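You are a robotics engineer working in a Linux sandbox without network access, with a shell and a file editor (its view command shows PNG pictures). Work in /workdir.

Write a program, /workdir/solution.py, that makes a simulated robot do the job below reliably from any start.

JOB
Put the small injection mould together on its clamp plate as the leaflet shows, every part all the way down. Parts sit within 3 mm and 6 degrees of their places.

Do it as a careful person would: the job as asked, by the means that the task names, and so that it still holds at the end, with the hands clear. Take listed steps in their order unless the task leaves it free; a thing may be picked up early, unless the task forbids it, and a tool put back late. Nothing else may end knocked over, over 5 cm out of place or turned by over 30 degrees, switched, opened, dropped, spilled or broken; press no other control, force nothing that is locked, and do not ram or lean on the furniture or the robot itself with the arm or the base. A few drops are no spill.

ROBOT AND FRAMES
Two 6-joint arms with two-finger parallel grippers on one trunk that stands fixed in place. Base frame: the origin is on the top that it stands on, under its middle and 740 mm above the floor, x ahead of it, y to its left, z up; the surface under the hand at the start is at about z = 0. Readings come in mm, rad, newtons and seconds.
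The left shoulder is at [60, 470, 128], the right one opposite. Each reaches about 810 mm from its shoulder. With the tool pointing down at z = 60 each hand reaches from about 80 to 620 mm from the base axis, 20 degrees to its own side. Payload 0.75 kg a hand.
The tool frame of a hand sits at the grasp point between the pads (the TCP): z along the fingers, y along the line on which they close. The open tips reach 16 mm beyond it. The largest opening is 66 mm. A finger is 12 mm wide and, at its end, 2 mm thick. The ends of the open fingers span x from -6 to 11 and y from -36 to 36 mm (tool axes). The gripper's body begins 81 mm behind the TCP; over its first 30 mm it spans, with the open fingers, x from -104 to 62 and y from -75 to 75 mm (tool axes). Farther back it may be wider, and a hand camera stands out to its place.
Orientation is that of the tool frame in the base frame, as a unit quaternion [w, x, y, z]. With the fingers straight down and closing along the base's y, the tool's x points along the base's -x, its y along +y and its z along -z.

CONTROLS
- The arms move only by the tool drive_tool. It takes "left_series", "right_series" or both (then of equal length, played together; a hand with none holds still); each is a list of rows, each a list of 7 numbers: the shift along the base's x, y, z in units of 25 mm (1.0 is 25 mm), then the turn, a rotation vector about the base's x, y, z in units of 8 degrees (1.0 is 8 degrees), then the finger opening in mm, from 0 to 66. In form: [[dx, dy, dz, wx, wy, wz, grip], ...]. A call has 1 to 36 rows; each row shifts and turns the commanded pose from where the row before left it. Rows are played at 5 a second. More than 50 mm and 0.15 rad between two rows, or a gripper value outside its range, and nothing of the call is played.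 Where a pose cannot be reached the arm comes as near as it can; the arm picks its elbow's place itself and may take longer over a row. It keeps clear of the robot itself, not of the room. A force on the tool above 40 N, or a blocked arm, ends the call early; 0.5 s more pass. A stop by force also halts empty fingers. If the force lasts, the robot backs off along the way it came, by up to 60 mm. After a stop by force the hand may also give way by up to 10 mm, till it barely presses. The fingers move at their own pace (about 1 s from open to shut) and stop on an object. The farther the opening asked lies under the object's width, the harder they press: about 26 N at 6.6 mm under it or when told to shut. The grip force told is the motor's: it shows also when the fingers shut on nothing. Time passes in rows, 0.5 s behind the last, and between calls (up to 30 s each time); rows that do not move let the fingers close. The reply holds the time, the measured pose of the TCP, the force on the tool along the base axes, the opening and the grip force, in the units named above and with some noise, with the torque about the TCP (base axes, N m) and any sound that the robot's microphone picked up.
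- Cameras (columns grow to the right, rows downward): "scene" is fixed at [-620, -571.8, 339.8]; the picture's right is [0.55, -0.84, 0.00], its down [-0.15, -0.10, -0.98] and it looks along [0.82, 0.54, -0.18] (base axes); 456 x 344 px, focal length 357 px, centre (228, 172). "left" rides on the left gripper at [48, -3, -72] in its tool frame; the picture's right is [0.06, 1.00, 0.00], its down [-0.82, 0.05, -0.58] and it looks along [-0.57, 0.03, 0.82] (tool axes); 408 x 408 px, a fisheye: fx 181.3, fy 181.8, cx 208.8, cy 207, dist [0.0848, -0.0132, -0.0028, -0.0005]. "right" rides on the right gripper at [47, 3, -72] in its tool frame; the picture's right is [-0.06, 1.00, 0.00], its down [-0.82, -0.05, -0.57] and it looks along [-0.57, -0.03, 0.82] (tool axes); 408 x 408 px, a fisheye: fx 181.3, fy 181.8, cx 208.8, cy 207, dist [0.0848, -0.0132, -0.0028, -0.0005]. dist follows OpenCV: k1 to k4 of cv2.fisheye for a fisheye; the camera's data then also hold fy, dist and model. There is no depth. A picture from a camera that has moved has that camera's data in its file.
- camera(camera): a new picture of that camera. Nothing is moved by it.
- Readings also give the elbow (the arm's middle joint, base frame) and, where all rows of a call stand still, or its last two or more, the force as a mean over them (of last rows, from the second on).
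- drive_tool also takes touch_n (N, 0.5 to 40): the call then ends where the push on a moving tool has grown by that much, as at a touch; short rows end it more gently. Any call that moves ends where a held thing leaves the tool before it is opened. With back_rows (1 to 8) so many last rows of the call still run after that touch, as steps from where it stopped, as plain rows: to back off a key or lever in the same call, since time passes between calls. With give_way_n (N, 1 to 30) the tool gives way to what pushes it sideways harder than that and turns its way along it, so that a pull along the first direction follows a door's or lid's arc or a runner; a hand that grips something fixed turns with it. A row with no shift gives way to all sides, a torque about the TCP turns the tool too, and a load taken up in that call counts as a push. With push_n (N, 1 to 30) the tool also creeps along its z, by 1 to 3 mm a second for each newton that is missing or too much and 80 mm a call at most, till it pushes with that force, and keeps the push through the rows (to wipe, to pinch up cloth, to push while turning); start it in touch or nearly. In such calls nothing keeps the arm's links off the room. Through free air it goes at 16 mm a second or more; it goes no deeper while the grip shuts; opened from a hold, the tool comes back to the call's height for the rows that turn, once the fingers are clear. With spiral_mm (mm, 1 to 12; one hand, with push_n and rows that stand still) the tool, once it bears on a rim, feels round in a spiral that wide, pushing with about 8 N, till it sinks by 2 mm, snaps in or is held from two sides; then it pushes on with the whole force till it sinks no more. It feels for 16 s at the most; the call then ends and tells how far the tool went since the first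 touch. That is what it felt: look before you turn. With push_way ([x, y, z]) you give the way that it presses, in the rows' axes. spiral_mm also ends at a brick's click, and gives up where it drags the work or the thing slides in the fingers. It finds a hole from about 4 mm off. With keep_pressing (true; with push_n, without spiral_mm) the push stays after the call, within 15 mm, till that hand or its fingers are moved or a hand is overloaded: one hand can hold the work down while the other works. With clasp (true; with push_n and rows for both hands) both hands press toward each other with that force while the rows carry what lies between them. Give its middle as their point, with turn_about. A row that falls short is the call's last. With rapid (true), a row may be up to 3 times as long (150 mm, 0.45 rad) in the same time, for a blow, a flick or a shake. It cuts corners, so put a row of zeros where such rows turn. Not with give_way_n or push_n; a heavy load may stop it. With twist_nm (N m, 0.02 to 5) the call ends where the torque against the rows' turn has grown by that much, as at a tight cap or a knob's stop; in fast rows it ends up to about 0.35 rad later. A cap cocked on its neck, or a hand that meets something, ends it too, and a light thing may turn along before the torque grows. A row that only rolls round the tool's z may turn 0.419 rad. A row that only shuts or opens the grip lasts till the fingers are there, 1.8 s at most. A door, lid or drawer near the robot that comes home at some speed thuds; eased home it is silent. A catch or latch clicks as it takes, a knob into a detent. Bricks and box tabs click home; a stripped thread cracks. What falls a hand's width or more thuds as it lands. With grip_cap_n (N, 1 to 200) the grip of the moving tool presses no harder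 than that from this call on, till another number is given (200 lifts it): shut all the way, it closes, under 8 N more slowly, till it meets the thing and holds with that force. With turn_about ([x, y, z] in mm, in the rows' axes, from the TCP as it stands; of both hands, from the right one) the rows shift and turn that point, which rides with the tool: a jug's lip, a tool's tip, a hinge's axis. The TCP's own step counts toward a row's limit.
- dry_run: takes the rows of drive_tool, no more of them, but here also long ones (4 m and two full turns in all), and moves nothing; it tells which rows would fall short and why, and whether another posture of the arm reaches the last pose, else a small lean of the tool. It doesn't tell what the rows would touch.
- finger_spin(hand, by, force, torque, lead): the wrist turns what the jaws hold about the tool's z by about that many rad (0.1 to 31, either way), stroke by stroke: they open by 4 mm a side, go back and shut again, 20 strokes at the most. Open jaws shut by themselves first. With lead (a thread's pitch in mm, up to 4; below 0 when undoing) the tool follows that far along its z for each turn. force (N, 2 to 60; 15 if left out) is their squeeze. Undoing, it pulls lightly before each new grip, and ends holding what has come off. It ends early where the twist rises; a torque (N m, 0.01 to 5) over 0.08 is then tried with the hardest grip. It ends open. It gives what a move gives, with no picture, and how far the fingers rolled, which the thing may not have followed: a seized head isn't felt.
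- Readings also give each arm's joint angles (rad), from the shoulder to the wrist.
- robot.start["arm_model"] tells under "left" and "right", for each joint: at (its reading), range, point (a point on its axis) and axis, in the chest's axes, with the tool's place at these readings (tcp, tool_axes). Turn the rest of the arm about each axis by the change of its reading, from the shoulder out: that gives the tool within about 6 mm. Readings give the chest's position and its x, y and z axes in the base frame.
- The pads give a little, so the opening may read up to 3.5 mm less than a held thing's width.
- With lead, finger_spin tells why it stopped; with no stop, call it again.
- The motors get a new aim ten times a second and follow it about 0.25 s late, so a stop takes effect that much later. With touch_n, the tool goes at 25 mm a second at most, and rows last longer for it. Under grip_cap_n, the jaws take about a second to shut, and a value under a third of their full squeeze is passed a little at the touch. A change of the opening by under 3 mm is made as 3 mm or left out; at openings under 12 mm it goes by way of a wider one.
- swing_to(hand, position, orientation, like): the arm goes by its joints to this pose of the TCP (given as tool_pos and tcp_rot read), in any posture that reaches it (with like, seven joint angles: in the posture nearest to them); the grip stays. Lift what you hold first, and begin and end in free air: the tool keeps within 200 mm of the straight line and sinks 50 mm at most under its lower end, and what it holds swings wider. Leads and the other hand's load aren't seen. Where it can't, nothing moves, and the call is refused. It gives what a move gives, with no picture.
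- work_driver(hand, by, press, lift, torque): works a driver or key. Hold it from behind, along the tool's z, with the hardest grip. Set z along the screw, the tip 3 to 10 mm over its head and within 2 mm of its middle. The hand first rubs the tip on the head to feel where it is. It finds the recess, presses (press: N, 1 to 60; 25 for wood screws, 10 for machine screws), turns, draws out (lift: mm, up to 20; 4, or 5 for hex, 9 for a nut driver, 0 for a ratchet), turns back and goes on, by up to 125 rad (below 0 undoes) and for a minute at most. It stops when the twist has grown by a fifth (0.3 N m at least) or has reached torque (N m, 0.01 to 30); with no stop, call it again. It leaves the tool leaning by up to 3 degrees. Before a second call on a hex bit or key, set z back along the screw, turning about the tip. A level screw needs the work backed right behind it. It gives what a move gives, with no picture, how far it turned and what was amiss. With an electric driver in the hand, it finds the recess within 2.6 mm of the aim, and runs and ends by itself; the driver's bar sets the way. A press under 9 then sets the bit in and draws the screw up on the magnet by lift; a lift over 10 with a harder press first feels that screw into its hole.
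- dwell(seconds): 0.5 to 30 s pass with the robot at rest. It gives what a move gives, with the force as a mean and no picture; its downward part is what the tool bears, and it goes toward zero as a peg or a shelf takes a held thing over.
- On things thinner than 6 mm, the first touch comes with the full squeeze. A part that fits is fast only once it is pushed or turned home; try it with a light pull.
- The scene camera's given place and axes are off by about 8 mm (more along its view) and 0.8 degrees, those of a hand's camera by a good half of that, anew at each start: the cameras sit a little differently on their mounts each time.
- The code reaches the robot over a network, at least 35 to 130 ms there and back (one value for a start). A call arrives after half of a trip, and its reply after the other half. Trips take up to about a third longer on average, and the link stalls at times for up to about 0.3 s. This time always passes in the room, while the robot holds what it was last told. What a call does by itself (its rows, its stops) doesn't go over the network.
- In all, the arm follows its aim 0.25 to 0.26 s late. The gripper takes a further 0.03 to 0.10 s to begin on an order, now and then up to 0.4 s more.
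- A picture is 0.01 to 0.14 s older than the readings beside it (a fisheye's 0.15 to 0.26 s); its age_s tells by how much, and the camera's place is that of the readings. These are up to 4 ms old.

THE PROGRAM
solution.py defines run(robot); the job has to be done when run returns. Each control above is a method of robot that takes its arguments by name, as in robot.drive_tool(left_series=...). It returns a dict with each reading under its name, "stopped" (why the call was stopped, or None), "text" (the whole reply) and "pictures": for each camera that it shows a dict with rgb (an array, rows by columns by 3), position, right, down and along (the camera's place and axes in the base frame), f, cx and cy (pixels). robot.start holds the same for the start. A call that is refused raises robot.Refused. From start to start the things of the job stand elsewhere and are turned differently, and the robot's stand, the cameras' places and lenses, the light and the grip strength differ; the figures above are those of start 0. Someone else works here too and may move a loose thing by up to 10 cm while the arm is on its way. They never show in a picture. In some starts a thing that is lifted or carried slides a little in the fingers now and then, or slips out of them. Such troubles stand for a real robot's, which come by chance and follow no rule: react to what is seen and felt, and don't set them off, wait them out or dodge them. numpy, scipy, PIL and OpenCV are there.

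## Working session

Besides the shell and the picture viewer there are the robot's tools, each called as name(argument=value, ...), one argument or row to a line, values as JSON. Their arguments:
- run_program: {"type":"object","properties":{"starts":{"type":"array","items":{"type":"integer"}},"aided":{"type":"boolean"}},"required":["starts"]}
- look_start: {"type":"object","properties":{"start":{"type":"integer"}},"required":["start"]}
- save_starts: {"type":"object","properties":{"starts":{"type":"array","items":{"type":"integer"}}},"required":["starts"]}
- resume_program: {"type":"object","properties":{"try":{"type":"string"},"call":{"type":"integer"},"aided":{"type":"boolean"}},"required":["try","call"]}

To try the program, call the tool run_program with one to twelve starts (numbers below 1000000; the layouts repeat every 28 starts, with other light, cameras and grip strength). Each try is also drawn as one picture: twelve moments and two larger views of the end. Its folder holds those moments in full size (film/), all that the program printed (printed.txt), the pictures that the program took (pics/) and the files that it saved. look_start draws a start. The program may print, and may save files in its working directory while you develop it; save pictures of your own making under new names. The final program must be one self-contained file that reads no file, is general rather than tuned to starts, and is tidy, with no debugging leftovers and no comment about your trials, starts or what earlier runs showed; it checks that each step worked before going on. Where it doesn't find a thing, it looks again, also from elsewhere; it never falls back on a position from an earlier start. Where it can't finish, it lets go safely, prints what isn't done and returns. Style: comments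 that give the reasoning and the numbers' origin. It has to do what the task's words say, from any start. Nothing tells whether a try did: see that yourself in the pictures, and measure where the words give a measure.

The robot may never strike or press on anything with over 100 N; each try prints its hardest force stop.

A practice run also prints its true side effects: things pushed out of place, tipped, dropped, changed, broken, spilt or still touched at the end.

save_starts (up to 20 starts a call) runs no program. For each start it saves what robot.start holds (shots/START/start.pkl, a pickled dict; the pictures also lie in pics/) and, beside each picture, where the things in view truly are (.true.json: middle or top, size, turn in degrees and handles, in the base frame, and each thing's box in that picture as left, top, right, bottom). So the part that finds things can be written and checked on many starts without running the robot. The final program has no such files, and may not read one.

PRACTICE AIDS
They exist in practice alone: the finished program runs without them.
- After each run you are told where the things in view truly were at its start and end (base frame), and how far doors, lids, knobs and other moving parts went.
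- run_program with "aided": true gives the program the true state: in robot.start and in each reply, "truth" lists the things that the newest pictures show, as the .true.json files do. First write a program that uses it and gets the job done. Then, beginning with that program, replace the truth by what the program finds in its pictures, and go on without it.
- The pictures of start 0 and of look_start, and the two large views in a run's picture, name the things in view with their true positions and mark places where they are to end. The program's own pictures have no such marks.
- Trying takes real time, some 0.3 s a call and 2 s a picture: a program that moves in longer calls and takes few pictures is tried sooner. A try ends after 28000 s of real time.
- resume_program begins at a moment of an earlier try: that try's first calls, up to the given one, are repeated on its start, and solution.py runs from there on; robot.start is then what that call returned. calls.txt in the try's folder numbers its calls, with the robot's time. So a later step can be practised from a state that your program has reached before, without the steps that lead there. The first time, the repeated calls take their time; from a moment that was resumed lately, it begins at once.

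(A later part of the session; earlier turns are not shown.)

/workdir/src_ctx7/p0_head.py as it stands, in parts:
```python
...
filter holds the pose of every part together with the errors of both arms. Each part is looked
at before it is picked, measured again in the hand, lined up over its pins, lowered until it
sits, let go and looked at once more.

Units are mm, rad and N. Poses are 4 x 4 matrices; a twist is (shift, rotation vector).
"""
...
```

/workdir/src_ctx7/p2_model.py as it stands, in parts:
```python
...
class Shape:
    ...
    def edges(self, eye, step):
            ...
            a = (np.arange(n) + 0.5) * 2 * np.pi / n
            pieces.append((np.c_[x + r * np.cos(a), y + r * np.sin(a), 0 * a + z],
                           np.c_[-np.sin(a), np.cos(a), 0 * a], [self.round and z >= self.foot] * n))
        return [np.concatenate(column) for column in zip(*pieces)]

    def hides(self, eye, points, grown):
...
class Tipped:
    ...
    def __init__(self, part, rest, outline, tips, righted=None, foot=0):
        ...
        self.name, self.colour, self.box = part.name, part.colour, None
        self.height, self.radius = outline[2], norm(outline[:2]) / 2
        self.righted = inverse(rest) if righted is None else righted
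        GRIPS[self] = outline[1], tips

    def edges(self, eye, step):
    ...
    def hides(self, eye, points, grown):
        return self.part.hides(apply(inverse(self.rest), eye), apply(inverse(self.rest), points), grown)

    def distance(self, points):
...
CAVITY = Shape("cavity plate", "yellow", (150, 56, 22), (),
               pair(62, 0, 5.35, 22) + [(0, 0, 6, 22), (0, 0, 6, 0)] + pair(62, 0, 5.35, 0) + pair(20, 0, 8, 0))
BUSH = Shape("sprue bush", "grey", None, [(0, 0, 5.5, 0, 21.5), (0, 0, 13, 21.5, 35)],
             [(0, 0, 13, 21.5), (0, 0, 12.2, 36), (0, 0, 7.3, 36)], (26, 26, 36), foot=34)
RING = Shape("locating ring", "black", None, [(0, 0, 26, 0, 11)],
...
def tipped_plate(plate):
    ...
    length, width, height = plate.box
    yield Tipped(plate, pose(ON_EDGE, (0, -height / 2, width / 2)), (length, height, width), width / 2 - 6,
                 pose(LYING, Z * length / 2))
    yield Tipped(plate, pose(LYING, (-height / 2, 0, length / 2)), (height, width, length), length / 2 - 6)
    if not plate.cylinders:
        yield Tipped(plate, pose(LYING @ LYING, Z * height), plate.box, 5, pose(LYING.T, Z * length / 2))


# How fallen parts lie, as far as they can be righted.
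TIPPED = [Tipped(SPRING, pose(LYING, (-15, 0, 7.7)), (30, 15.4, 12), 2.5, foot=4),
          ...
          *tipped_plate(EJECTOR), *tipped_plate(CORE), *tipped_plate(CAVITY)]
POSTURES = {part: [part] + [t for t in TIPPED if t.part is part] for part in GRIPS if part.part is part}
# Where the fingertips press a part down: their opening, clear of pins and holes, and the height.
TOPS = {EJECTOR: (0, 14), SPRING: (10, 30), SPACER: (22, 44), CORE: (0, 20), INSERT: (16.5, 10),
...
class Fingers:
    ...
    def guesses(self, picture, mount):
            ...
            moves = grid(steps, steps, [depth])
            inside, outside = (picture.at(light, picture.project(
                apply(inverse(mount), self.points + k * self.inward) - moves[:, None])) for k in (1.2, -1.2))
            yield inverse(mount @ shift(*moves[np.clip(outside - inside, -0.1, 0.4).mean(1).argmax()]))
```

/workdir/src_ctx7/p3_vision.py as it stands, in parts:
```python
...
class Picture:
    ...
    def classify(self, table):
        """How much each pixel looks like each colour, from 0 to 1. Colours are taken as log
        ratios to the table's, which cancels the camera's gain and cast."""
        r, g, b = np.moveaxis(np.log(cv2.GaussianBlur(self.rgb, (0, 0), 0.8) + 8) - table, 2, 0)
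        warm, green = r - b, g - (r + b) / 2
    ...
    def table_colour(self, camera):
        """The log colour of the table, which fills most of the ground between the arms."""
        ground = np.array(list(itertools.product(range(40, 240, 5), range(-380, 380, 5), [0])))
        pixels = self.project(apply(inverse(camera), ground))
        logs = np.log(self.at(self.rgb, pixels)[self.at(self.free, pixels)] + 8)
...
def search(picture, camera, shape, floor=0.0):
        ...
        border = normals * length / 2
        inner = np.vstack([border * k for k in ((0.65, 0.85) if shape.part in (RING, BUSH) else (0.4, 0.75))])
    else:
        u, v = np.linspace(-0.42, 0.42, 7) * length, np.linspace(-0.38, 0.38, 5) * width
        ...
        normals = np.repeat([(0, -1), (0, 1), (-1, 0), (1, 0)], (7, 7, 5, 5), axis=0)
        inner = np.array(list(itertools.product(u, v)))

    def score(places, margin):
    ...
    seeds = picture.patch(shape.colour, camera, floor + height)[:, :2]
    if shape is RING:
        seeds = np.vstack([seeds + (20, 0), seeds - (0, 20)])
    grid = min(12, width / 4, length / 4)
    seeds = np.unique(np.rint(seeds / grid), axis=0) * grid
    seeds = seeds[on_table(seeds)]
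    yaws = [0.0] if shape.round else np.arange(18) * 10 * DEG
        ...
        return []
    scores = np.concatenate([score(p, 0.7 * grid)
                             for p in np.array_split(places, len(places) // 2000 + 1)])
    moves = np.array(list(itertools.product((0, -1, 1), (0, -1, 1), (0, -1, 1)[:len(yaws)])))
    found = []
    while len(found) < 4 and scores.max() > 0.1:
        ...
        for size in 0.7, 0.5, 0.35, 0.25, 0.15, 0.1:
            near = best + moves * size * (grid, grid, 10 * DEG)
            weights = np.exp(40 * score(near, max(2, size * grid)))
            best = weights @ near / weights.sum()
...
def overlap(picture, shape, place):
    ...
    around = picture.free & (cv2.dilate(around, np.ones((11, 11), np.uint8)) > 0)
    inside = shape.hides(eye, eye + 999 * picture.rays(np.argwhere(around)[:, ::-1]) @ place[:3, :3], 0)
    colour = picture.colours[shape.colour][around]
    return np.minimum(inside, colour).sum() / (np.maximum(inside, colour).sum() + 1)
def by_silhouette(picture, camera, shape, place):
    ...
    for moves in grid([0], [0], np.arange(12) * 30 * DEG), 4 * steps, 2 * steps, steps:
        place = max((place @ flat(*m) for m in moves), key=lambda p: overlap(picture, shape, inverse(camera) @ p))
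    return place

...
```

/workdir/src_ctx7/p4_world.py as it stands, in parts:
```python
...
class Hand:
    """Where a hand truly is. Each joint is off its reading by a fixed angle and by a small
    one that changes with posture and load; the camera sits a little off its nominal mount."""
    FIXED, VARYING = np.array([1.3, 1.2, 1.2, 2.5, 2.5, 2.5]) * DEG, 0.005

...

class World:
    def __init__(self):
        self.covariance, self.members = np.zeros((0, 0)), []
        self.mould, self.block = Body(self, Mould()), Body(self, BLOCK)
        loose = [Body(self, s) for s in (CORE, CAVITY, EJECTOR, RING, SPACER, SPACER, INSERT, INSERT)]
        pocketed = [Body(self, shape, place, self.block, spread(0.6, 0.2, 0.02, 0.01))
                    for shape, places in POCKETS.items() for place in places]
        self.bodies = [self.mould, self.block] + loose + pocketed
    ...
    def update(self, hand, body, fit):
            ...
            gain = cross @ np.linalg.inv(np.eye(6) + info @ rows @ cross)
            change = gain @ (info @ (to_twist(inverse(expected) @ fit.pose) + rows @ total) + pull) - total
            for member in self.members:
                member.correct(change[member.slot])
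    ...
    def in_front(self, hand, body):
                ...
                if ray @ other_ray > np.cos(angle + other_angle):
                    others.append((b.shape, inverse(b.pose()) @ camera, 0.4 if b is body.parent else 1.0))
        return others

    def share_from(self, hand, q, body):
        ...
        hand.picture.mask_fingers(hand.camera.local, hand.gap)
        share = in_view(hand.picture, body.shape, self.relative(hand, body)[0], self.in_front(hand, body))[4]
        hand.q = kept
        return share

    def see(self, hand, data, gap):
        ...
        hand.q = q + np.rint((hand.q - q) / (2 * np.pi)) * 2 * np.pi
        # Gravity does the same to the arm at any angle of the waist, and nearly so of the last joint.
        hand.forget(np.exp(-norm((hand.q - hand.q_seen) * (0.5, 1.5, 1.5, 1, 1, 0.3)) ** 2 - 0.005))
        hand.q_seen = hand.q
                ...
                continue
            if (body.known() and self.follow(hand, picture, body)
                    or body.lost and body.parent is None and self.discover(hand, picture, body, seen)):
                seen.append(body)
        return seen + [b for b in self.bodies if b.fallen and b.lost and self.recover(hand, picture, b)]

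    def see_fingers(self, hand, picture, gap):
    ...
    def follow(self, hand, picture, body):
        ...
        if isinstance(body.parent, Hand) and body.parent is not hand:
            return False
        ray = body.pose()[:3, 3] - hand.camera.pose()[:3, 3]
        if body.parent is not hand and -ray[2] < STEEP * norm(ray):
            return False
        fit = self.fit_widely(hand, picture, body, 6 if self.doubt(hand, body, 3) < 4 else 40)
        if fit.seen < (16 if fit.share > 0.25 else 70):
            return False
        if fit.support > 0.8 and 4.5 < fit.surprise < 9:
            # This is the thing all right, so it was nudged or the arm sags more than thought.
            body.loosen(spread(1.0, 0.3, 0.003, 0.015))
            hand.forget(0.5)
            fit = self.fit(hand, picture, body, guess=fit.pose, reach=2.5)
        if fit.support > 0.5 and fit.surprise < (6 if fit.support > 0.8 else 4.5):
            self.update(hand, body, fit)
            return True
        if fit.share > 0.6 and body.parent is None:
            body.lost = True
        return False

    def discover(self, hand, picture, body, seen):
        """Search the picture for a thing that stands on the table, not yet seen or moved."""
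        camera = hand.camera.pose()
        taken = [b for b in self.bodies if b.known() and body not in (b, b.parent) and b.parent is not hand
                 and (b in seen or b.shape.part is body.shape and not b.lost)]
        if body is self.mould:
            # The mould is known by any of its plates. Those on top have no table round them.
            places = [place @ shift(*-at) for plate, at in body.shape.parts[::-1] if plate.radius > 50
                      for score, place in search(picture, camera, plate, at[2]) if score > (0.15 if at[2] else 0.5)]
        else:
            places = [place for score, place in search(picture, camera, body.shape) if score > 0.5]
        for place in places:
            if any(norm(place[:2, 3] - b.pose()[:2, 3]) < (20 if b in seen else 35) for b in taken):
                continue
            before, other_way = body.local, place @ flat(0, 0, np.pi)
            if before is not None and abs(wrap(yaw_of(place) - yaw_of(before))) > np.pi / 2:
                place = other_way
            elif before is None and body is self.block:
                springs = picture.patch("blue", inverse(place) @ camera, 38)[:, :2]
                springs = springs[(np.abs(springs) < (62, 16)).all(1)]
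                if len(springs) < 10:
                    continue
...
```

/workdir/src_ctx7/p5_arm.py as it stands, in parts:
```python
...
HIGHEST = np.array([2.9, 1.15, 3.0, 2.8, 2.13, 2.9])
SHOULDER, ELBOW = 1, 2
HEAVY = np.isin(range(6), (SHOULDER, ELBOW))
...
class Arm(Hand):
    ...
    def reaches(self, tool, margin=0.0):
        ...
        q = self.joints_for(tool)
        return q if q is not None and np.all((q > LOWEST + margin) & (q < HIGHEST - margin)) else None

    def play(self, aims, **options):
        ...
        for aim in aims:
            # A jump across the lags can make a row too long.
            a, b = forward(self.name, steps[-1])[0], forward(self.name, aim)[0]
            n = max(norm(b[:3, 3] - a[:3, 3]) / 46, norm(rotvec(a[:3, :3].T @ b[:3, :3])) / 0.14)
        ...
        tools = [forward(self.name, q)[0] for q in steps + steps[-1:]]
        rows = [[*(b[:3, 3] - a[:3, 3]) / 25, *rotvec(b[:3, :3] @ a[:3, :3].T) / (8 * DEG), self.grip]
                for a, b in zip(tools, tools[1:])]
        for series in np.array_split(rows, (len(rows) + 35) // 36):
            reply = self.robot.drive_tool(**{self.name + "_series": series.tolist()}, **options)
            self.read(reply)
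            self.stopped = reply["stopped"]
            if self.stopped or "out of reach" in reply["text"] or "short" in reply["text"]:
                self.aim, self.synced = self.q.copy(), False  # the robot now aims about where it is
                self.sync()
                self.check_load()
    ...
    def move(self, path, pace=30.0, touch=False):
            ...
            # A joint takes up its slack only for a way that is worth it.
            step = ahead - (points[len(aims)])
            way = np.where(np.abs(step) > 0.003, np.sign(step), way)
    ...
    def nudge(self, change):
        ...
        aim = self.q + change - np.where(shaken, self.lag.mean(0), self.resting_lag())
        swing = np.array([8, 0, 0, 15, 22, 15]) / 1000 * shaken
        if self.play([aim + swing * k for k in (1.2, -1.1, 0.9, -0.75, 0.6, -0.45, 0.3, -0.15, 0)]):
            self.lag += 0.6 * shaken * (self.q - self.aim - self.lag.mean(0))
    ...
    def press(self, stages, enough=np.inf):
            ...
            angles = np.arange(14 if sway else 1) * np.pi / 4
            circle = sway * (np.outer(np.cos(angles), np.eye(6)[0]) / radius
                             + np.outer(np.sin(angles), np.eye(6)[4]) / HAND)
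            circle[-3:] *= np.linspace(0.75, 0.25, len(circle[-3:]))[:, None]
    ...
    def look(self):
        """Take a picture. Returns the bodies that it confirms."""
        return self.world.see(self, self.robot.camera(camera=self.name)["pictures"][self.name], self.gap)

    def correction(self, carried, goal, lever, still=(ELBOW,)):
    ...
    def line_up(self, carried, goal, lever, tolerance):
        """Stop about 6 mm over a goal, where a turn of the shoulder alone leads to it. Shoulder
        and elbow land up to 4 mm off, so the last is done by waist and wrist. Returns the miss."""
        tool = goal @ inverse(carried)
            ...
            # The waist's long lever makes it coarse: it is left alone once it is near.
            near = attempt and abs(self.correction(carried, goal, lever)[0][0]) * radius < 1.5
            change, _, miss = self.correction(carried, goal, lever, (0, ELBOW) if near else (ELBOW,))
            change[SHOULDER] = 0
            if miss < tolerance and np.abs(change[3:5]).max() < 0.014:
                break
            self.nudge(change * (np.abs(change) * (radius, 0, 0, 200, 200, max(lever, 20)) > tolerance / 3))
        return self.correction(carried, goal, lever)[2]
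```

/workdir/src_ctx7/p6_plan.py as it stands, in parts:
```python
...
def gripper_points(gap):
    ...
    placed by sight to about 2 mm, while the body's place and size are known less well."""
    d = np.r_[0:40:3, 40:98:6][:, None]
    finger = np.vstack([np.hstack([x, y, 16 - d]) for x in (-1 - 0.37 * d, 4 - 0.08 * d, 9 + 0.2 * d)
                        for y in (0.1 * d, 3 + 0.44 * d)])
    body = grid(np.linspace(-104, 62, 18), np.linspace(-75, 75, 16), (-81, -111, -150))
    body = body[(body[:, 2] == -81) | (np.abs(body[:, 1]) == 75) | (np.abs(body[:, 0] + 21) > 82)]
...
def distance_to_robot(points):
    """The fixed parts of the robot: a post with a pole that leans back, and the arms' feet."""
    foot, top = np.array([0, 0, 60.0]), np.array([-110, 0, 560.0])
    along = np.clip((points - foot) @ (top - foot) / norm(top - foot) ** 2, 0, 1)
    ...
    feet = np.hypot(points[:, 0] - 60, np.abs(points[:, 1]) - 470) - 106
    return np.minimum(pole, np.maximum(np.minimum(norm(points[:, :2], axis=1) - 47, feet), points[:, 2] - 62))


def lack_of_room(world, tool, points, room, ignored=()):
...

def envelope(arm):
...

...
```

```bash
cd /workdir && cat > e7.py <<'E'
from ed import *
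sub('p0_head.py',
('''at before it is picked, measured again in the hand, lined up over its pins, lowered until it
sits, let go and looked at once more.
''','''at before it is picked, measured again in the hand, lined up over its pins, lowered until it
sits, let go and looked at once more. One that stands high is pressed down; one that has been
moved, has slid or has fallen is sought and taken anew.
'''))
sub('p2_model.py',
('''            pieces.append((np.c_[x + r * np.cos(a), y + r * np.sin(a), 0 * a + z],
                           np.c_[-np.sin(a), np.cos(a), 0 * a], [self.round and z >= self.foot] * n))
''','''            pieces.append((np.c_[x + r * np.cos(a), y + r * np.sin(a), 0 * a + z],
                           np.c_[-np.sin(a), np.cos(a), 0 * a],
                           [self.round and z >= self.foot] * n))
'''),
('''        return self.part.hides(apply(inverse(self.rest), eye), apply(inverse(self.rest), points), grown)
''','''        upright = inverse(self.rest)
        return self.part.hides(apply(upright, eye), apply(upright, points), grown)
'''),
('''               pair(62, 0, 5.35, 22) + [(0, 0, 6, 22), (0, 0, 6, 0)] + pair(62, 0, 5.35, 0) + pair(20, 0, 8, 0))
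''','''               pair(62, 0, 5.35, 22) + [(0, 0, 6, 22), (0, 0, 6, 0)]
               + pair(62, 0, 5.35, 0) + pair(20, 0, 8, 0))
'''),
('''    yield Tipped(plate, pose(ON_EDGE, (0, -height / 2, width / 2)), (length, height, width), width / 2 - 6,
                 pose(LYING, Z * length / 2))
    yield Tipped(plate, pose(LYING, (-height / 2, 0, length / 2)), (height, width, length), length / 2 - 6)
    if not plate.cylinders:
        yield Tipped(plate, pose(LYING @ LYING, Z * height), plate.box, 5, pose(LYING.T, Z * length / 2))
''','''    yield Tipped(plate, pose(ON_EDGE, (0, -height / 2, width / 2)), (length, height, width),
                 width / 2 - 6, pose(LYING, Z * length / 2))
    yield Tipped(plate, pose(LYING, (-height / 2, 0, length / 2)), (height, width, length),
                 length / 2 - 6)
    if not plate.cylinders:
        yield Tipped(plate, pose(LYING @ LYING, Z * height), plate.box,
                     5, pose(LYING.T, Z * length / 2))
'''),
('''POSTURES = {part: [part] + [t for t in TIPPED if t.part is part] for part in GRIPS if part.part is part}
''','''POSTURES = {part: [shape for shape in GRIPS if shape.part is part] for part in GRIPS}
'''),
('''            inside, outside = (picture.at(light, picture.project(
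                apply(inverse(mount), self.points + k * self.inward) - moves[:, None])) for k in (1.2, -1.2))
            yield inverse(mount @ shift(*moves[np.clip(outside - inside, -0.1, 0.4).mean(1).argmax()]))
''','''            beside = [apply(inverse(mount), self.points + k * self.inward) for k in (1.2, -1.2)]
            inside, outside = (picture.at(light, picture.project(points - moves[:, None]))
                               for points in beside)
            contrast = np.clip(outside - inside, -0.1, 0.4).mean(1)
            yield inverse(mount @ shift(*moves[contrast.argmax()]))
'''))
sub('p3_vision.py',
('''        ground = np.array(list(itertools.product(range(40, 240, 5), range(-380, 380, 5), [0])))
''','''        ground = grid(range(40, 240, 5), range(-380, 380, 5), [0])
'''),
('''        ratios to the table's, which cancels the camera's gain and cast."""
''','''        ratios to the table's, which cancels the camera's gain and cast. The bounds lie between
        the ratios that the parts' faces have in pictures, lit and in shade."""
'''),
('''        inner = np.vstack([border * k for k in ((0.65, 0.85) if shape.part in (RING, BUSH) else (0.4, 0.75))])
''','''        hollow = shape.part in (RING, BUSH)
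        inner = np.vstack([border * k for k in ((0.65, 0.85) if hollow else (0.4, 0.75))])
'''),
('''        inner = np.array(list(itertools.product(u, v)))
''','''        inner = grid(u, v)
'''),
('''    if shape is RING:
        seeds = np.vstack([seeds + (20, 0), seeds - (0, 20)])
    grid = min(12, width / 4, length / 4)
    seeds = np.unique(np.rint(seeds / grid), axis=0) * grid
''','''    if shape is RING:
        seeds = np.vstack([seeds + (20, 0), seeds - (0, 20)])  # its middle is 20 mm off its wall
    cell = min(12, width / 4, length / 4)
    seeds = np.unique(np.rint(seeds / cell), axis=0) * cell
'''),
('score(p, 0.7 * grid)','score(p, 0.7 * cell)'),
('''    moves = np.array(list(itertools.product((0, -1, 1), (0, -1, 1), (0, -1, 1)[:len(yaws)])))
''','''    moves = grid((0, -1, 1), (0, -1, 1), (0, -1, 1)[:len(yaws)])
'''),
('(grid, grid, 10 * DEG)','(cell, cell, 10 * DEG)'),
('size * grid)))','size * cell)))'),
('''    inside = shape.hides(eye, eye + 999 * picture.rays(np.argwhere(around)[:, ::-1]) @ place[:3, :3], 0)
''','''    rays = picture.rays(np.argwhere(around)[:, ::-1]) @ place[:3, :3]
    inside = shape.hides(eye, eye + 999 * rays, 0)
'''),
('''        place = max((place @ flat(*m) for m in moves), key=lambda p: overlap(picture, shape, inverse(camera) @ p))
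''','''        place = max((place @ flat(*move) for move in moves),
                    key=lambda there: overlap(picture, shape, inverse(camera) @ there))
'''))
sub('p4_world.py',
('''        loose = [Body(self, s) for s in (CORE, CAVITY, EJECTOR, RING, SPACER, SPACER, INSERT, INSERT)]
''','''        loose = [Body(self, shape)
                 for shape in (CORE, CAVITY, EJECTOR, RING, SPACER, SPACER, INSERT, INSERT)]
'''),
('''class World:
    def __init__(self):
''','''class World:
    """The filter's states are a twist for each body and the joints' errors of each hand.
    A fit counts if over half of its edges show (its support) and it lies within 4.5 standard
    deviations of what was expected (its surprise), as 99.7 % of true ones do in six dimensions."""

    def __init__(self):
'''),
('''            change = gain @ (info @ (to_twist(inverse(expected) @ fit.pose) + rows @ total) + pull) - total
''','''            astray = to_twist(inverse(expected) @ fit.pose) + rows @ total
            change = gain @ (info @ astray + pull) - total
'''),
('''                    others.append((b.shape, inverse(b.pose()) @ camera, 0.4 if b is body.parent else 1.0))
''','''                    margin = 0.4 if b is body.parent else 1.0
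                    others.append((b.shape, inverse(b.pose()) @ camera, margin))
'''),
('''        share = in_view(hand.picture, body.shape, self.relative(hand, body)[0], self.in_front(hand, body))[4]
        hand.q = kept
        return share
''','''        place, others = self.relative(hand, body)[0], self.in_front(hand, body)
        hand.q = kept
        return in_view(hand.picture, body.shape, place, others)[4]
'''),
('''        # Gravity does the same to the arm at any angle of the waist, and nearly so of the last joint.
''','''        # The arm sags alike at any angle of the waist, and nearly so at any of the last joint.
'''),
('''            if (body.known() and self.follow(hand, picture, body)
                    or body.lost and body.parent is None and self.discover(hand, picture, body, seen)):
                seen.append(body)
        return seen + [b for b in self.bodies if b.fallen and b.lost and self.recover(hand, picture, b)]
''','''            if body.known() and self.follow(hand, picture, body):
                seen.append(body)
            elif body.lost and body.parent is None and self.discover(hand, picture, body, seen):
                seen.append(body)
        fallen = [body for body in self.bodies if body.fallen and body.lost]
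        return seen + [body for body in fallen if self.recover(hand, picture, body)]
'''),
('''        taken = [b for b in self.bodies if b.known() and body not in (b, b.parent) and b.parent is not hand
                 and (b in seen or b.shape.part is body.shape and not b.lost)]
''','''        taken = [b for b in self.bodies
                 if b.known() and body not in (b, b.parent) and b.parent is not hand
                 and (b in seen or b.shape.part is body.shape and not b.lost)]
'''),
('''            places = [place @ shift(*-at) for plate, at in body.shape.parts[::-1] if plate.radius > 50
                      for score, place in search(picture, camera, plate, at[2]) if score > (0.15 if at[2] else 0.5)]
''','''            places = [place @ shift(*-at)
                      for plate, at in body.shape.parts[::-1] if plate.radius > 50
                      for score, place in search(picture, camera, plate, at[2])
                      if score > (0.15 if at[2] else 0.5)]
'''),
('''            elif before is None and body is self.block:
''','''            elif before is None and body is self.block:
                # The springs tell the block's two ends apart.
'''),
('''    one that changes with posture and load; the camera sits a little off its nominal mount."""
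''','''    one that changes with posture and load, which add up to the 2 to 6 degrees that are given
    for the fingertips. The camera sits about 5 mm and half a degree off its nominal mount."""
'''))
between('p4_world.py','''        return False


    def recover''',None,'''        return False

    def resting_places(self, picture, camera, body):
        """The shapes and poses that a fallen part may have: it may hang on its pins, stand in its
        pocket, or lie any way up on the table or on a plate."""
        part, mould = body.shape.part, self.mould
        things = [(s, mould.pose() @ shift(*at)) for s, at in mould.shape.parts]
        things += [(b.shape, b.pose()) for b in self.bodies[1:] if b.known() and not b.lost]
        tops = [(round(at[2, 3] + s.box[2]), s.box[:2], inverse(at)) for s, at in things if s.box]

        def floor_under(place):
            return max([z for z, size, into in tops if np.all(2 * abs(into @ place)[:2, 3] < size)],
                       default=0)

        due, x, seat, meets = STEPS[len(mould.shape.parts) - 1]
        heights = np.arange(seat, meets, 8) if due is part else ()
        places = [(part, mould.pose() @ shift(x, 0, z)) for z in heights]
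        places += [(part, at @ pocket)
                   for s, at in things if s is BLOCK for pocket in POCKETS.get(part, ())]
        if abs(floor_under(body.local) - body.local[2, 3]) < 8:
            places.append((body.shape, body.local))
        for shape, floor in itertools.product(POSTURES[part], {0, *(top[0] for top in tops)}):
            for score, place in search(picture, camera, shape, floor):
                if score > (0.1 if floor else 0.25) and floor_under(place) == floor:
                    if part.round and not shape.round:
                        place = by_silhouette(picture, camera, shape, place)
                    places.append((shape, place))
                    if shape is not part:
                        places.append((shape, place @ flat(0, 0, np.pi)))
        twins = [at for s, at in things if s.part is part]
        return [(shape, place) for shape, place in places
                if all(norm((place - at)[:3, 3]) >= 14 for at in twins)]

    def recover(self, hand, picture, body):
        """Search the picture for a part that has fallen. Of all the ways that it may lie, the one
        is taken that best explains both the edges and the colours."""
        camera, part, before, options = hand.camera.pose(), body.shape.part, body.local, []
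        for shape, place in self.resting_places(picture, camera, body):
            body.shape = shape
            body.put(place, None, ASKEW + ANYWHERE)
            fit = self.fit_widely(hand, picture, body, 8, guess=inverse(camera) @ place)
            if fit.support > 0.5 and fit.share > 0.5 and fit.seen > 20 and fit.surprise < 4.5:
                # The ejector plate's pins are a good part of its silhouette, but are not red.
                covered = overlap(picture, shape, fit.pose) * (1.4 if part is EJECTOR else 1)
                note("    candidate", (TIPPED.index(shape) if shape in TIPPED else -1), place[:3, 3], yaw_of(place) / DEG, fit.support, fit.matched, covered, fit.seen, fit.share, fit.surprise)
                quality = (fit.support + 2 * fit.matched + 2 * covered) / 5 - fit.surprise / 70
                # Both faces of a plate have one outline: that which explains more edges is meant.
                rank = quality + (0.15 * np.log(fit.seen) if part.radius > 50 else 0)
                if covered > 0.3:
                    options.append((rank, quality, shape, place, fit))
        _, quality, *best = max(options, key=lambda option: option[0], default=(0, 0))
        if quality < 0.66:
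            body.drop(before)
            return False
        body.shape, place, fit = best
        body.put(place, None, ASKEW + ANYWHERE)
        self.update(hand, body, fit)
        return True
''')
sub('p5_arm.py',
('''        return q if q is not None and np.all((q > LOWEST + margin) & (q < HIGHEST - margin)) else None
''','''        within = q is not None and np.all((q > LOWEST + margin) & (q < HIGHEST - margin))
        return q if within else None
'''),
('''            # A jump across the lags can make a row too long.
''','''            # A jump across the lags can make a row longer than its 50 mm or 0.15 rad.
'''),
('''        rows = [[*(b[:3, 3] - a[:3, 3]) / 25, *rotvec(b[:3, :3] @ a[:3, :3].T) / (8 * DEG), self.grip]
                for a, b in zip(tools, tools[1:])]
        for series in np.array_split(rows, (len(rows) + 35) // 36):
            reply = self.robot.drive_tool(**{self.name + "_series": series.tolist()}, **options)
''','''        rows = [[*(b - a)[:3, 3] / 25, *rotvec(b[:3, :3] @ a[:3, :3].T) / (8 * DEG), self.grip]
                for a, b in zip(tools, tools[1:])]
        for series in np.array_split(rows, (len(rows) + 35) // 36):
            try:
                reply = self.robot.drive_tool(**{self.name + "_series": series.tolist()}, **options)
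            except self.robot.Refused as refusal:
                self.aim, self.synced = self.q.copy(), False
                raise Failed("a move was refused") from refusal
'''),
('''                self.aim, self.synced = self.q.copy(), False  # the robot now aims about where it is
''','''                self.aim, self.synced = self.q.copy(), False  # the robot now aims about where it is
'''),
('''        return self.world.see(self, self.robot.camera(camera=self.name)["pictures"][self.name], self.gap)
''','''        reply = self.robot.camera(camera=self.name)
        return self.world.see(self, reply["pictures"][self.name], self.gap)
'''),
('''            change, _, miss = self.correction(carried, goal, lever, (0, ELBOW) if near else (ELBOW,))
''','''            still = (WAIST, ELBOW) if near else (ELBOW,)
            change, _, miss = self.correction(carried, goal, lever, still)
'''),
('''abs(self.correction(carried, goal, lever)[0][0]) * radius''','''abs(self.correction(carried, goal, lever)[0][WAIST]) * radius'''),
('''            self.nudge(change * (np.abs(change) * (radius, 0, 0, 200, 200, max(lever, 20)) > tolerance / 3))
''','''            effect = np.abs(change) * (radius, 0, 0, HAND, HAND, max(lever, 20))
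            self.nudge(change * (effect > tolerance / 3))
'''),
('SHOULDER, ELBOW = 1, 2','WAIST, SHOULDER, ELBOW, WRIST = 0, 1, 2, 4'),
('np.eye(6)[0]) / radius','np.eye(6)[WAIST]) / radius'),
('np.eye(6)[4]) / HAND','np.eye(6)[WRIST]) / HAND'),
('ahead - (points[len(aims)])','ahead - points[len(aims)]'),
('''        swing = np.array([8, 0, 0, 15, 22, 15]) / 1000 * shaken
''','''        swing = np.array([8, 0, 0, 15, 22, 15]) / 1000 * shaken  # several times each joint's lag
'''))
sub('p6_plan.py',
('''    d = np.r_[0:40:3, 40:98:6][:, None]
    finger = np.vstack([np.hstack([x, y, 16 - d]) for x in (-1 - 0.37 * d, 4 - 0.08 * d, 9 + 0.2 * d)
                        for y in (0.1 * d, 3 + 0.44 * d)])
''','''    # A finger widens with the distance d from its end as its edges do in the camera's picture.
    d = np.r_[0:40:3, 40:98:6][:, None]
    finger = np.vstack([np.hstack([x, y, 16 - d])
                        for x in (-1 - 0.37 * d, 4 - 0.08 * d, 9 + 0.2 * d)
                        for y in (0.1 * d, 3 + 0.44 * d)])
    # The body, by the robot's description.
'''),
('''    return np.minimum(pole, np.maximum(np.minimum(norm(points[:, :2], axis=1) - 47, feet), points[:, 2] - 62))
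''','''    post = norm(points[:, :2], axis=1) - 47
    return np.minimum(pole, np.maximum(np.minimum(post, feet), points[:, 2] - 62))
'''),
('''    """The fixed parts of the robot: a post with a pole that leans back, and the arms' feet."""
''','''    """How far points are from the fixed parts of the robot, as measured in pictures: a post with
    a pole that leans back, and the arms' feet."""
'''),
('''            near = (local[:, 2] < body.shape.height + 15) & (norm(local[:, :2], axis=1) < body.shape.radius + 15)
''','''            near = ((local[:, 2] < body.shape.height + 15)
                    & (norm(local[:, :2], axis=1) < body.shape.radius + 15))
'''),
('''    """The cost of reaching out to where the leaflet may stand. Its foot is 140 mm or more to
    either side of the table's middle at x = 130, and it leans back by 0.7 mm for each mm of its
    265 mm height. It mostly stands well beyond that, so the first 50 mm are cheap."""
    depth = np.max(np.abs(points[:, 0] - 130) - 140 - 0.7 * points[:, 2], where=points[:, 2] < 280, initial=0)
''','''    """The cost of reaching out of the work's area, 140 mm to either side of the table's middle at
    x = 130. It is small over a margin of 50 mm. Beyond that the leaflet may stand, which leans
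    back by 0.7 mm for each mm of its 265 mm height."""
    beyond = np.abs(points[:, 0] - 130) - 140 - 0.7 * points[:, 2]
    depth = np.max(beyond, where=points[:, 2] < 280, initial=0)
'''),
('''        underside = grid(np.linspace(-0.5, 0.5, 13) * length, np.linspace(-0.5, 0.5, 5) * width, [0])
        points, room = np.vstack([points, apply(arm.load().local, underside)]), np.r_[room, [10] * len(underside)]
''','''        under = grid(np.linspace(-0.5, 0.5, 13) * length, np.linspace(-0.5, 0.5, 5) * width, [0])
        points = np.vstack([points, apply(arm.load().local, under)])
        room = np.r_[room, [10] * len(under)]
'''),
('''        ray = apply(body.pose(), Z * body.shape.height / 2) - (arm.pose(there) @ arm.camera.local)[:3, 3]
''','''        camera = arm.pose(there) @ arm.camera.local
        ray = apply(body.pose(), Z * body.shape.height / 2) - camera[:3, 3]
'''),
('''            lack += (lack_of_room(arm.world, tool, points, room) + max(0, 112 - apply(tool, points)[:, 2].min())
                     + 0.3 * past_the_work(apply(tool, points)))
''','''            # Things may have been moved unseen, so all should stay over the pillars' 107 mm.
            lack += (lack_of_room(arm.world, tool, points, room)
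                     + max(0, 112 - apply(tool, points)[:, 2].min())
                     + 0.3 * past_the_work(apply(tool, points)))
'''),
('''    # Held in its very middle, the ejector plate would bring the camera down on a pillar.
    return pose(hand_down(yaw, pitch), Z * height) @ shift(*-PAD) @ shift(-6 if shape is EJECTOR else 0)
''','''    # Held in its very middle, the ejector plate would bring the camera down on a pillar.
    aside = -6 if shape is EJECTOR else 0
    return pose(hand_down(yaw, pitch), Z * height) @ shift(*-PAD) @ shift(aside)
'''),
('''    awkward = (0.15 * low[5] ** 2 + 0.5 * low[3] ** 2 + 3 * ramp(high[ELBOW], 0.85, 0.5)
               + 3 * ramp(norm(wrist[:2]), 180, 60) + 3 * ramp(norm((tool[:3, 3] - shoulder_of(arm.name))[:2]), 160, 80))
''','''    # An arm is hard to steer when it is twisted, stretched out or close to its own axis.
    awkward = (0.15 * low[5] ** 2 + 0.5 * low[3] ** 2 + 3 * ramp(high[ELBOW], 0.85, 0.5)
               + 3 * ramp(norm(wrist[:2]), 180, 60)
               + 3 * ramp(norm((tool[:3, 3] - shoulder_of(arm.name))[:2]), 160, 80))
'''),
('''        picks = base + np.array([stand_cost(arm, here, shape, grip, min(OPEN, width + 16), TRAVEL - here[2, 3], [body])
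                                 for grip in takes])
''','''        picks = base + np.array([stand_cost(arm, here, grip, width + 16, TRAVEL - here[2, 3], body)
                                 for grip in takes])
'''),
('''            put, rise = holding(shape, yaw, pitch), OVER - seat[2, 3] if tilt_of(seat) < 0.5 else TRAVEL
            turned = Rotation.from_matrix((inverse(seat @ put) @ here @ takes)[:, :3, :3]).magnitude()
            costs = (picks + np.where(one_way & (yaws != yaw), np.inf, turned * (0.2 if shape.round else 1.5))
                     + stand_cost(arm, seat, shape, put, min(OPEN, width + 9), rise, [body]))
''','''            put = holding(shape, yaw, pitch)
            rise = OVER - seat[2, 3] if tilt_of(seat) < 0.5 else TRAVEL
            turns = Rotation.from_matrix((inverse(seat @ put) @ here @ takes)[:, :3, :3])
            costs = (picks + turns.magnitude() * (0.2 if shape.round else 1.5)
                     + stand_cost(arm, seat, put, width + 9, rise, body))
            costs[one_way & (yaws != yaw)] = np.inf
'''),
('''def stand_cost(arm, place, shape, grip, opening, rise, ignored):
    """What speaks against holding a part at a place with this grip, and raising it from there."""
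''','''def stand_cost(arm, place, grip, opening, rise, held=None):
    """What speaks against holding a part at a place with this grip, and raising it from there.
    All costs count in mm of room that the gripper lacks."""
'''),
('''    points, room = gripper_points(opening)
    lack = max(lack_of_room(arm.world, tool, points, room, ignored),''','''    points, room = gripper_points(min(OPEN, opening))
    lack = max(lack_of_room(arm.world, tool, points, room, held),'''),
('def lack_of_room(world, tool, points, room, ignored=()):','def lack_of_room(world, tool, points, room, held=None):'),
('body not in ignored and','body is not held and'))
E
python3 e7.py && awk 'length > 100 {print FILENAME":"FNR": "length}' src/*.py | sed 's/src\///' | tr '\n' ' '
```

```text
p4_world.py:368: 192 p7_job.py:39: 101 p7_job.py:74: 112 p7_job.py:89: 111 p7_job.py:91: 108 p7_job.py:122: 104 p7_job.py:129: 104 p7_job.py:138: 110 p7_job.py:145: 122 p7_job.py:146: 103 p7_job.py:169: 109 p7_job.py:186: 103 p7_job.py:209: 119 p7_job.py:220: 126 p7_job.py:246: 109 p7_job.py:248: 106 p7_job.py:256: 117 p7_job.py:258: 106 p7_job.py:334: 105 p7_job.py:354: 145 p7_job.py:359: 111 p7_job.py:398: 101 
```

```bash
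cd /workdir && cat > e8.py <<'E'
from ed import *
sub('p7_job.py',
('''            if lowest > clear - 12 or arm.move(arm.line(shift(z=clear - lowest) @ arm.pose()), 14):
                return
''','''            if lowest > clear - 12 or arm.move(arm.line(shift(z=clear - lowest) @ arm.pose()), 14):
                return
'''),
('''        clear = max(TRAVEL, *(b.shape.height + 15 for b in self.world.bodies if b.parent is not arm))
''','''        tallest = max(body.shape.height for body in self.world.bodies if body.parent is not arm)
        clear = max(TRAVEL, tallest + 15)
'''),
('''        self.go(arm, pose(hand_down(-SIDE[arm.name] * 90 * DEG), (x, y, z)) @ shift(*-arm.nominal_mount[:3, 3]))
        return arm.look()

    def survey(self):
''','''        camera = pose(hand_down(-SIDE[arm.name] * 90 * DEG), (x, y, z))
        self.go(arm, camera @ shift(*-arm.nominal_mount[:3, 3]))
        arm.look()

    def survey(self):
        """Each hand looks its half of the table over."""
'''),
('''    def park(self, arm):
''','''    def park(self, arm):
        """Up and out to the arm's own side, clear of the work and of the other arm."""
'''),
('''            grip = pose(hand_down(yaw * DEG), Z * body.shape.height) @ shift(*-back * arm.nominal_mount[:3, 2])
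            if body.shape.radius < 40 or abs(yaw) == 90 and back > 100:
                cost = stand_cost(arm, near, body.shape, grip, OPEN, max(0, TRAVEL - near[2, 3] - back), [])
''','''            grip = (pose(hand_down(yaw * DEG), Z * body.shape.height)
                    @ shift(*-back * arm.nominal_mount[:3, 2]))
            if body.shape.radius < 40 or abs(yaw) == 90 and back > 100:
                cost = stand_cost(arm, near, grip, OPEN, max(0, TRAVEL - near[2, 3] - back))
'''),
('''            found = [b for b in bodies if b.known() and not b.lost and not (b.parent and b.parent.lost)]
''','''            found = [b for b in bodies if b.known() and not (b.lost or b.parent and b.parent.lost)]
'''),
('''        """Choose the arm, the part, the grips for taking and for putting, and a spot on the table
        if it can't go straight to its seat: it has to be righted, or no arm gets it there in one go."""
''','''        """Choose the arm, the part, the grips for taking and for putting, and a spot on the table
        if it can't go straight to its seat: it has to be righted, or no arm has room at both ends.
        A cost of 30 means that the gripper lacks 7 mm of room, and one of 300 that it lacks 23."""
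'''),
('''            return [spot @ flat(0, 0, k * 30 * DEG) @ body.shape.righted for spot in spots for k in range(12)]
''','''            return [spot @ flat(0, 0, k * 30 * DEG) @ body.shape.righted
                    for spot in spots for k in range(12)]
'''),
('''            for spot in [spot @ flat(0, 0, k * 60 * DEG) for spot in spots for k in range(1 if first.shape.round else 3)]:
                onward = min(best_plan(arm, first, spot, goals(first, [spot]))[0] for arm in self.arms)
''','''            yaws = [0] if first.shape.round else [0, 60, 120]
            for spot in [spot @ flat(0, 0, yaw * DEG) for spot in spots for yaw in yaws]:
                onward = min(best_plan(a, first, spot, goals(first, [spot]))[0] for a in self.arms)
'''),
('''            if missed or body.shape is not shape or norm(moved[:2, 3]) > 12 or abs(yaw_of(moved)) > 20 * DEG:
''','''            # The grip was chosen for its room, which holds only near the planned place.
            strayed = norm(moved[:2, 3]) > 12 or abs(yaw_of(moved)) > 20 * DEG
            if missed or strayed or body.shape is not shape:
'''),
('''        for slide in (0.3, 0.2, 0.3, 0.004, 0.008, 0.004), (3, 0.3, 3, 0.01, 0.08, 0.01), (7, 0.3, 6, 0.02, 0.2, 0.02):
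''','''        for slide in SLIDES:
'''),
('''WRIGGLE = [(6, 6), (12, 6)]
''','''WRIGGLE = [(6, 6), (12, 6)]
# Ever wider twists in tool axes within which a held part is sought. Between flat pads it can only
# slide along x and z and turn about y.
SLIDES = [(0.3, 0.2, 0.3, 0.004, 0.008, 0.004), (3, 0.3, 3, 0.01, 0.08, 0.01),
          (7, 0.3, 6, 0.02, 0.2, 0.02)]
'''),
('''        tips = apply(inverse(body.local), PAD + 4 * Z)[2]
        if tips > max(GRIPS[body.shape][1] + 4.5, (body.shape.box or [body.shape.height])[-1] - 5) and body.shape is not BUSH:
''','''        tips = apply(inverse(body.local), PAD + 4 * Z)[2]
        top = body.shape.box[2] if body.shape.box else body.shape.height
        if tips > max(GRIPS[body.shape][1] + 4.5, top - 5) and body.shape is not BUSH:
'''),
('''        if abs(arm.gap + 1.5 - width) > 3.5:
''','''        if abs(arm.gap + 1.5 - width) > 3.5:  # the pads give by up to 3.5 mm
'''),
('''        shape, here = min(((s, here @ body.shape.rest @ inverse(s.rest)) for s in POSTURES[body.shape.part]),
                          key=lambda option: tilt_of(option[1]))
        self.release(arm, shape, flat(*here[:2, 3], yaw_of(here)), None, ON_TABLE + spread(2, 0, 0, 0.03))
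''','''        ways_up = [(s, here @ body.shape.rest @ inverse(s.rest)) for s in POSTURES[body.shape.part]]
        shape, here = min(ways_up, key=lambda option: tilt_of(option[1]))
        here = flat(*here[:2, 3], yaw_of(here))
        self.release(arm, shape, here, None, ON_TABLE + spread(2, 0, 0, 0.03))
'''),
('''            body = arm.load()
            if body:
                side, grip = SIDE[arm.name], inverse(body.local)
                spots = [spot @ flat(0, 0, turned) for spot in free_spots(self.world, body, (170, side * 200))[:40:4]
                         for turned in (0, np.pi / 2, -np.pi / 2)]
                spots.sort(key=lambda spot: stand_cost(arm, spot, body.shape, grip, OPEN, TRAVEL, [body]))
                for spot in spots[:12:4]:
                    with contextlib.suppress(Failed):
                        self.set_down(arm, spot)
                    if not arm.load():
                        break
                else:
                    raise Failed(f"there is no room to put the {body.shape.name} down")
''','''            body = arm.load()
            if not body:
                continue
            near, grip = (170, SIDE[arm.name] * 200), inverse(body.local)
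            spots = [spot @ flat(0, 0, yaw * DEG)
                     for spot in free_spots(self.world, body, near)[:40:4] for yaw in (0, 90, -90)]
            spots.sort(key=lambda spot: stand_cost(arm, spot, grip, OPEN, TRAVEL, body))
            for spot in spots[:12:4]:
                with contextlib.suppress(Failed):
                    self.set_down(arm, spot)
                if not arm.load():
                    break
            else:
                raise Failed(f"there is no room to put the {body.shape.name} down")
'''),
('''        free = arm.move(arm.sunk(body.local, self.height(body) - meets + 8), 4, touch=True)
        note("engaged", free, self.height(body) - meets)
''','''        arm.move(arm.sunk(body.local, self.height(body) - meets + 8), 4, touch=True)
        note("engaged", not arm.stopped, self.height(body) - meets)
'''),
('''    def height(self, body):
''','''    def height(self, body):
        """The height of a part's underside over the clamp plate's."""
'''),
('''        for slant in 0.7, 0.45:
            body.put(shift(z=np.clip(felt, 3, 20)) @ seat, mould, spread(0.9 if body.shape is SPRING else 0.4, 5, 0.3 / body.shape.radius, 0.01))
''','''        # The part is assumed to stand 3 mm high, so that the picture has to show that it doesn't.
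        play = spread(0.9 if body.shape is SPRING else 0.4, 5, 0.3 / body.shape.radius, 0.01)
        for slant in 0.7, 0.45:
            body.put(shift(z=max(felt, 3)) @ seat, mould, play)
'''),
('''                if norm(off[:2]) < 2.5 and abs(off[2]) < (4 if felt < 2.5 else 2) and norm(off[3:5]) < 4 * DEG:
''','''                down = abs(off[2]) < (4 if felt < 2.5 else 2)
                if down and norm(off[:2]) < 2.5 and norm(off[3:5]) < 4 * DEG:
'''),
('''            if arm.load():
                arm.move(arm.line(shift(z=-arm.load().pose()[2, 3] - 6) @ arm.pose()), 5, touch=True)
                self.release(arm, arm.load().shape, arm.load().pose(), None, ASKEW)
''','''            if body:
                arm.move(arm.line(shift(z=-body.pose()[2, 3] - 6) @ arm.pose()), 5, touch=True)
                self.release(arm, body.shape, body.pose(), None, ASKEW)
'''),
('''        """At the end: take the hand clear. A load that found no room is let down where it is."""
''','''        """At the end: take the hand clear. A load that found no room is let down where it is."""
        body = arm.load()
'''),
('''    def fit_part(self, part, x, z, meets):
''','''    def fit_part(self, part, x, z, meets):
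        """One step of the leaflet, begun anew from where things then are until the part sits."""
'''),
('''class Job:
    def __init__''','''class Job:
    """The steps of the work. Each checks its result, and raises Failed if that is amiss."""

    def __init__'''))
sub('p2_model.py',('''POSTURES = {part: [shape for shape in GRIPS if shape.part is part] for part in GRIPS}
''','''POSTURES = {shape.part: [other for other in GRIPS if other.part is shape.part] for shape in GRIPS}
'''))
E
python3 e8.py && cat > mk.sh <<'E'
#!/bin/bash
cd /workdir
if [ "$1" = final ]; then cat src/p[0-9]*.py | grep -v '^ *note(' > solution.py; else cat src/p[0-9]*.py devtail.py > solution.py; fi
python3 -c "import solution"
E
./mk.sh final && awk 'length > 100 {print FILENAME":"FNR": "length}' solution.py; grep -n "note" solution.py; wc solution.py; python3 - <<'E'
import ast,collections
src=open('/workdir/solution.py').read();t=ast.parse(src)
names=collections.Counter()
for n in ast.walk(t):
    if isinstance(n,ast.Name) and isinstance(n.ctx,ast.Load): names[n.id]+=1
    if isinstance(n,ast.Attribute) and isinstance(n.ctx,ast.Load): names[n.attr]+=1
for n in ast.walk(t):
    if isinstance(n,(ast.FunctionDef,ast.ClassDef)) and not names[n.name]: print('unused def',n.name)
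    if isinstance(n,ast.Attribute) and isinstance(n.ctx,ast.Store) and not names[n.attr]: print('unused attr',n.attr)
    if isinstance(n,ast.FunctionDef):
        loads={m.id for m in ast.walk(n) if isinstance(m,ast.Name) and isinstance(m.ctx,ast.Load)}
        st={m.id for m in ast.walk(n) if isinstance(m,ast.Name) and isinstance(m.ctx,ast.Store)}|{a.arg for a in n.args.args}
        u=st-loads-{'_','self'}
        if u: print(n.name,u)
for n in t.body:
    if isinstance(n,ast.Assign):
        for m in ast.walk(n.targets[0]):
            if isinstance(m,ast.Name) and not names[m.id]: print('unused global',m.id)
E
```

```text
solution.py:1829: 105
 1927 13155 98667 solution.py
unused def run
edges {'eye', 'step'}
thread {'miss'}
unused global TIPPED
```

```bash
cd /workdir && cat > e9.py <<'E'
from ed import *
sub('p2_model.py',('''POSTURES = {shape.part: [other for other in GRIPS if other.part is shape.part] for shape in GRIPS}
''','''POSTURES = {part: [part] + [shape for shape in TIPPED if shape.part is part] for part in GRIPS}
GRIPS.update({shape: (shape.outline[1], shape.tips) for shape in TIPPED})
'''),
('''        GRIPS[self] = outline[1], tips
''',''),
('''        self.height, self.radius = outline[2], norm(outline[:2]) / 2
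''','''        self.height, self.radius, self.tips = outline[2], norm(outline[:2]) / 2, tips
'''))
sub('p5_arm.py',('''        return self.correction(carried, goal, lever)[2]
''',''),(''' by waist and wrist. Returns the miss."""''',''' by waist and wrist."""'''))
sub('p7_job.py',('''        miss = arm.line_up(body.local, self.above(seat, meets), lever, 0.5)
        note("miss", miss, "height"''','''        arm.line_up(body.local, self.above(seat, meets), lever, 0.5)
        note("miss", arm.correction(body.local, self.above(seat, meets), lever)[2], "height"'''))
E
python3 e9.py; ./mk.sh final; awk 'length > 100' solution.py
```

```text
        self.go(arm, shift(z=max(20, TRAVEL - self.height(body) - top)) @ body.pose() @ inverse(carried))
```

```bash
cd /workdir && python3 - <<'E'
from ed import *
sub('p7_job.py',('''        self.go(arm, shift(z=max(20, TRAVEL - self.height(body) - top)) @ body.pose() @ inverse(carried))
''','''        hover = max(20, TRAVEL - self.height(body) - top)
        self.go(arm, shift(z=hover) @ body.pose() @ inverse(carried))
'''),
('''    except Failed as failure:
        left =''','''    except (Failed, robot.Refused, np.linalg.LinAlgError) as failure:
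        left ='''))
E
./mk.sh && grep -n "stand_cost\|lack_of_room" solution.py | cut -c1-150; cat t14.py | head -40
```

```text
1333:def lack_of_room(world, tool, points, room, held=None):
1376:        return lack_of_room(arm.world, tool, points, room) + 2 * past_the_work(apply(tool, points))
1411:            lack += (lack_of_room(arm.world, tool, points, room)
1428:def stand_cost(arm, place, grip, opening, rise, held=None):
1436:    lack = max(lack_of_room(arm.world, tool, points, room, held),
1472:        picks = base + np.array([stand_cost(arm, here, grip, width + 16, TRAVEL - here[2, 3], body)
1479:                     + stand_cost(arm, seat, put, width + 9, rise, body))
1585:                cost = stand_cost(arm, near, grip, OPEN, max(0, TRAVEL - near[2, 3] - back))
1760:            spots.sort(key=lambda spot: stand_cost(arm, spot, grip, OPEN, TRAVEL, body))
"""offline test of World.recover on logged pictures: t14.py run call word"""
from dv import *
import dv
V='-v' in sys.argv
def note(*a):
    if V: print(*[f'{x:.2f}' if isinstance(x,float) else x for x in a])
dv.note=note
SH={s.name:s for s in (CLAMP,EJECTOR,SPRING,SPACER,CORE,INSERT,CAVITY,BUSH,RING,BLOCK)}
def test(run,n,name,L,near):
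    C={e[4]:e for e in L if e[0]=='call'};_,_,h,cam,mount,gap,bodies,errors,npart=[e for e in L if e[0]=='state' and e[1]==n][0]
    st=L[0][1];w=World();data=C[n][3]['pictures'][h]
    hand=Hand(w,h,unsign(h,st[h+'_joint angles']),camera_pose(st['pictures'][h]));hand.errors=errors.copy();hand.camera.put(mount,hand,spread(.3,.5,.002,.002))
    w.covariance[hand.slot,hand.slot]=np.eye(12)*.003**2
    hand.q=backward(h,camera_pose(data)@inverse(hand.nominal_mount))
    w.mould.shape.parts+=[(s,np.array([x0,0,z0])) for s,x0,z0,_ in STEPS[:npart-1]];w.mould.put(bodies[0][1],None,spread(1,.1,.001,.005))
    w.bodies=[w.mould]+[Body(w,SH[b[0]],b[1],None,spread(1,.1,.001,.005)) for b in bodies[1:] if b[1] is not None and not b[2] and not (b[0]==name and "plate" in name)]
    body=Body(w,SH[name]);body.drop(shift(*near));w.bodies.append(body)
    pic=Picture(data);pic.mask_fingers(mount,gap);pic.classify(pic.table_colour(hand.camera.pose()))
    t0=time.time();ok=w.recover(hand,pic,body)
    tr=[(t['centre'],t['tilt']) for t in C[n][3]['truth'] if name in t['name']]
    if ok:
        T=body.pose()@getattr(body.shape,'rest',np.eye(4));c=apply(T,Z*body.shape.part.height/2)
        t=min(tr,key=lambda t:norm(c-t[0])) if tr else (0*c,0)
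        print(run[-3:],n,name,'posture',TIPPED.index(body.shape) if body.shape in TIPPED else -1,'err',(c-t[0]).round(),'tilt',round(tilt_of(T)/DEG),t[1],'top dir',round(np.arctan2(T[1,2],T[0,2])/DEG),'sup %.2f'%body.support,'%.0fs'%(time.time()-t0))
    else: print(run[-3:],n,name,'NOT FOUND',tr,cam[:3,3].round())
if len(sys.argv)>2 and sys.argv[1]!='-v':
    L=pickle.load(open(f'runs/{sys.argv[1]}/log.pkl','rb'))
    for n in sys.argv[3:]:
        if n!='-v': test(sys.argv[1],int(n),[k for k in SH if sys.argv[2] in k][0],L,(0,0,0))
else:
  for run in sorted(glob.glob('runs/024*')):
    L=pickle.load(open(run+'/log.pkl','rb'))
    for i,e in enumerate(L):
        if e[0]=='note' and e[1].startswith('DROP'):
            test(run,[x for x in L[i:] if x[0]=='state'][0][1],' '.join(e[1].split()[1:3]),L,(0,0,0))
```

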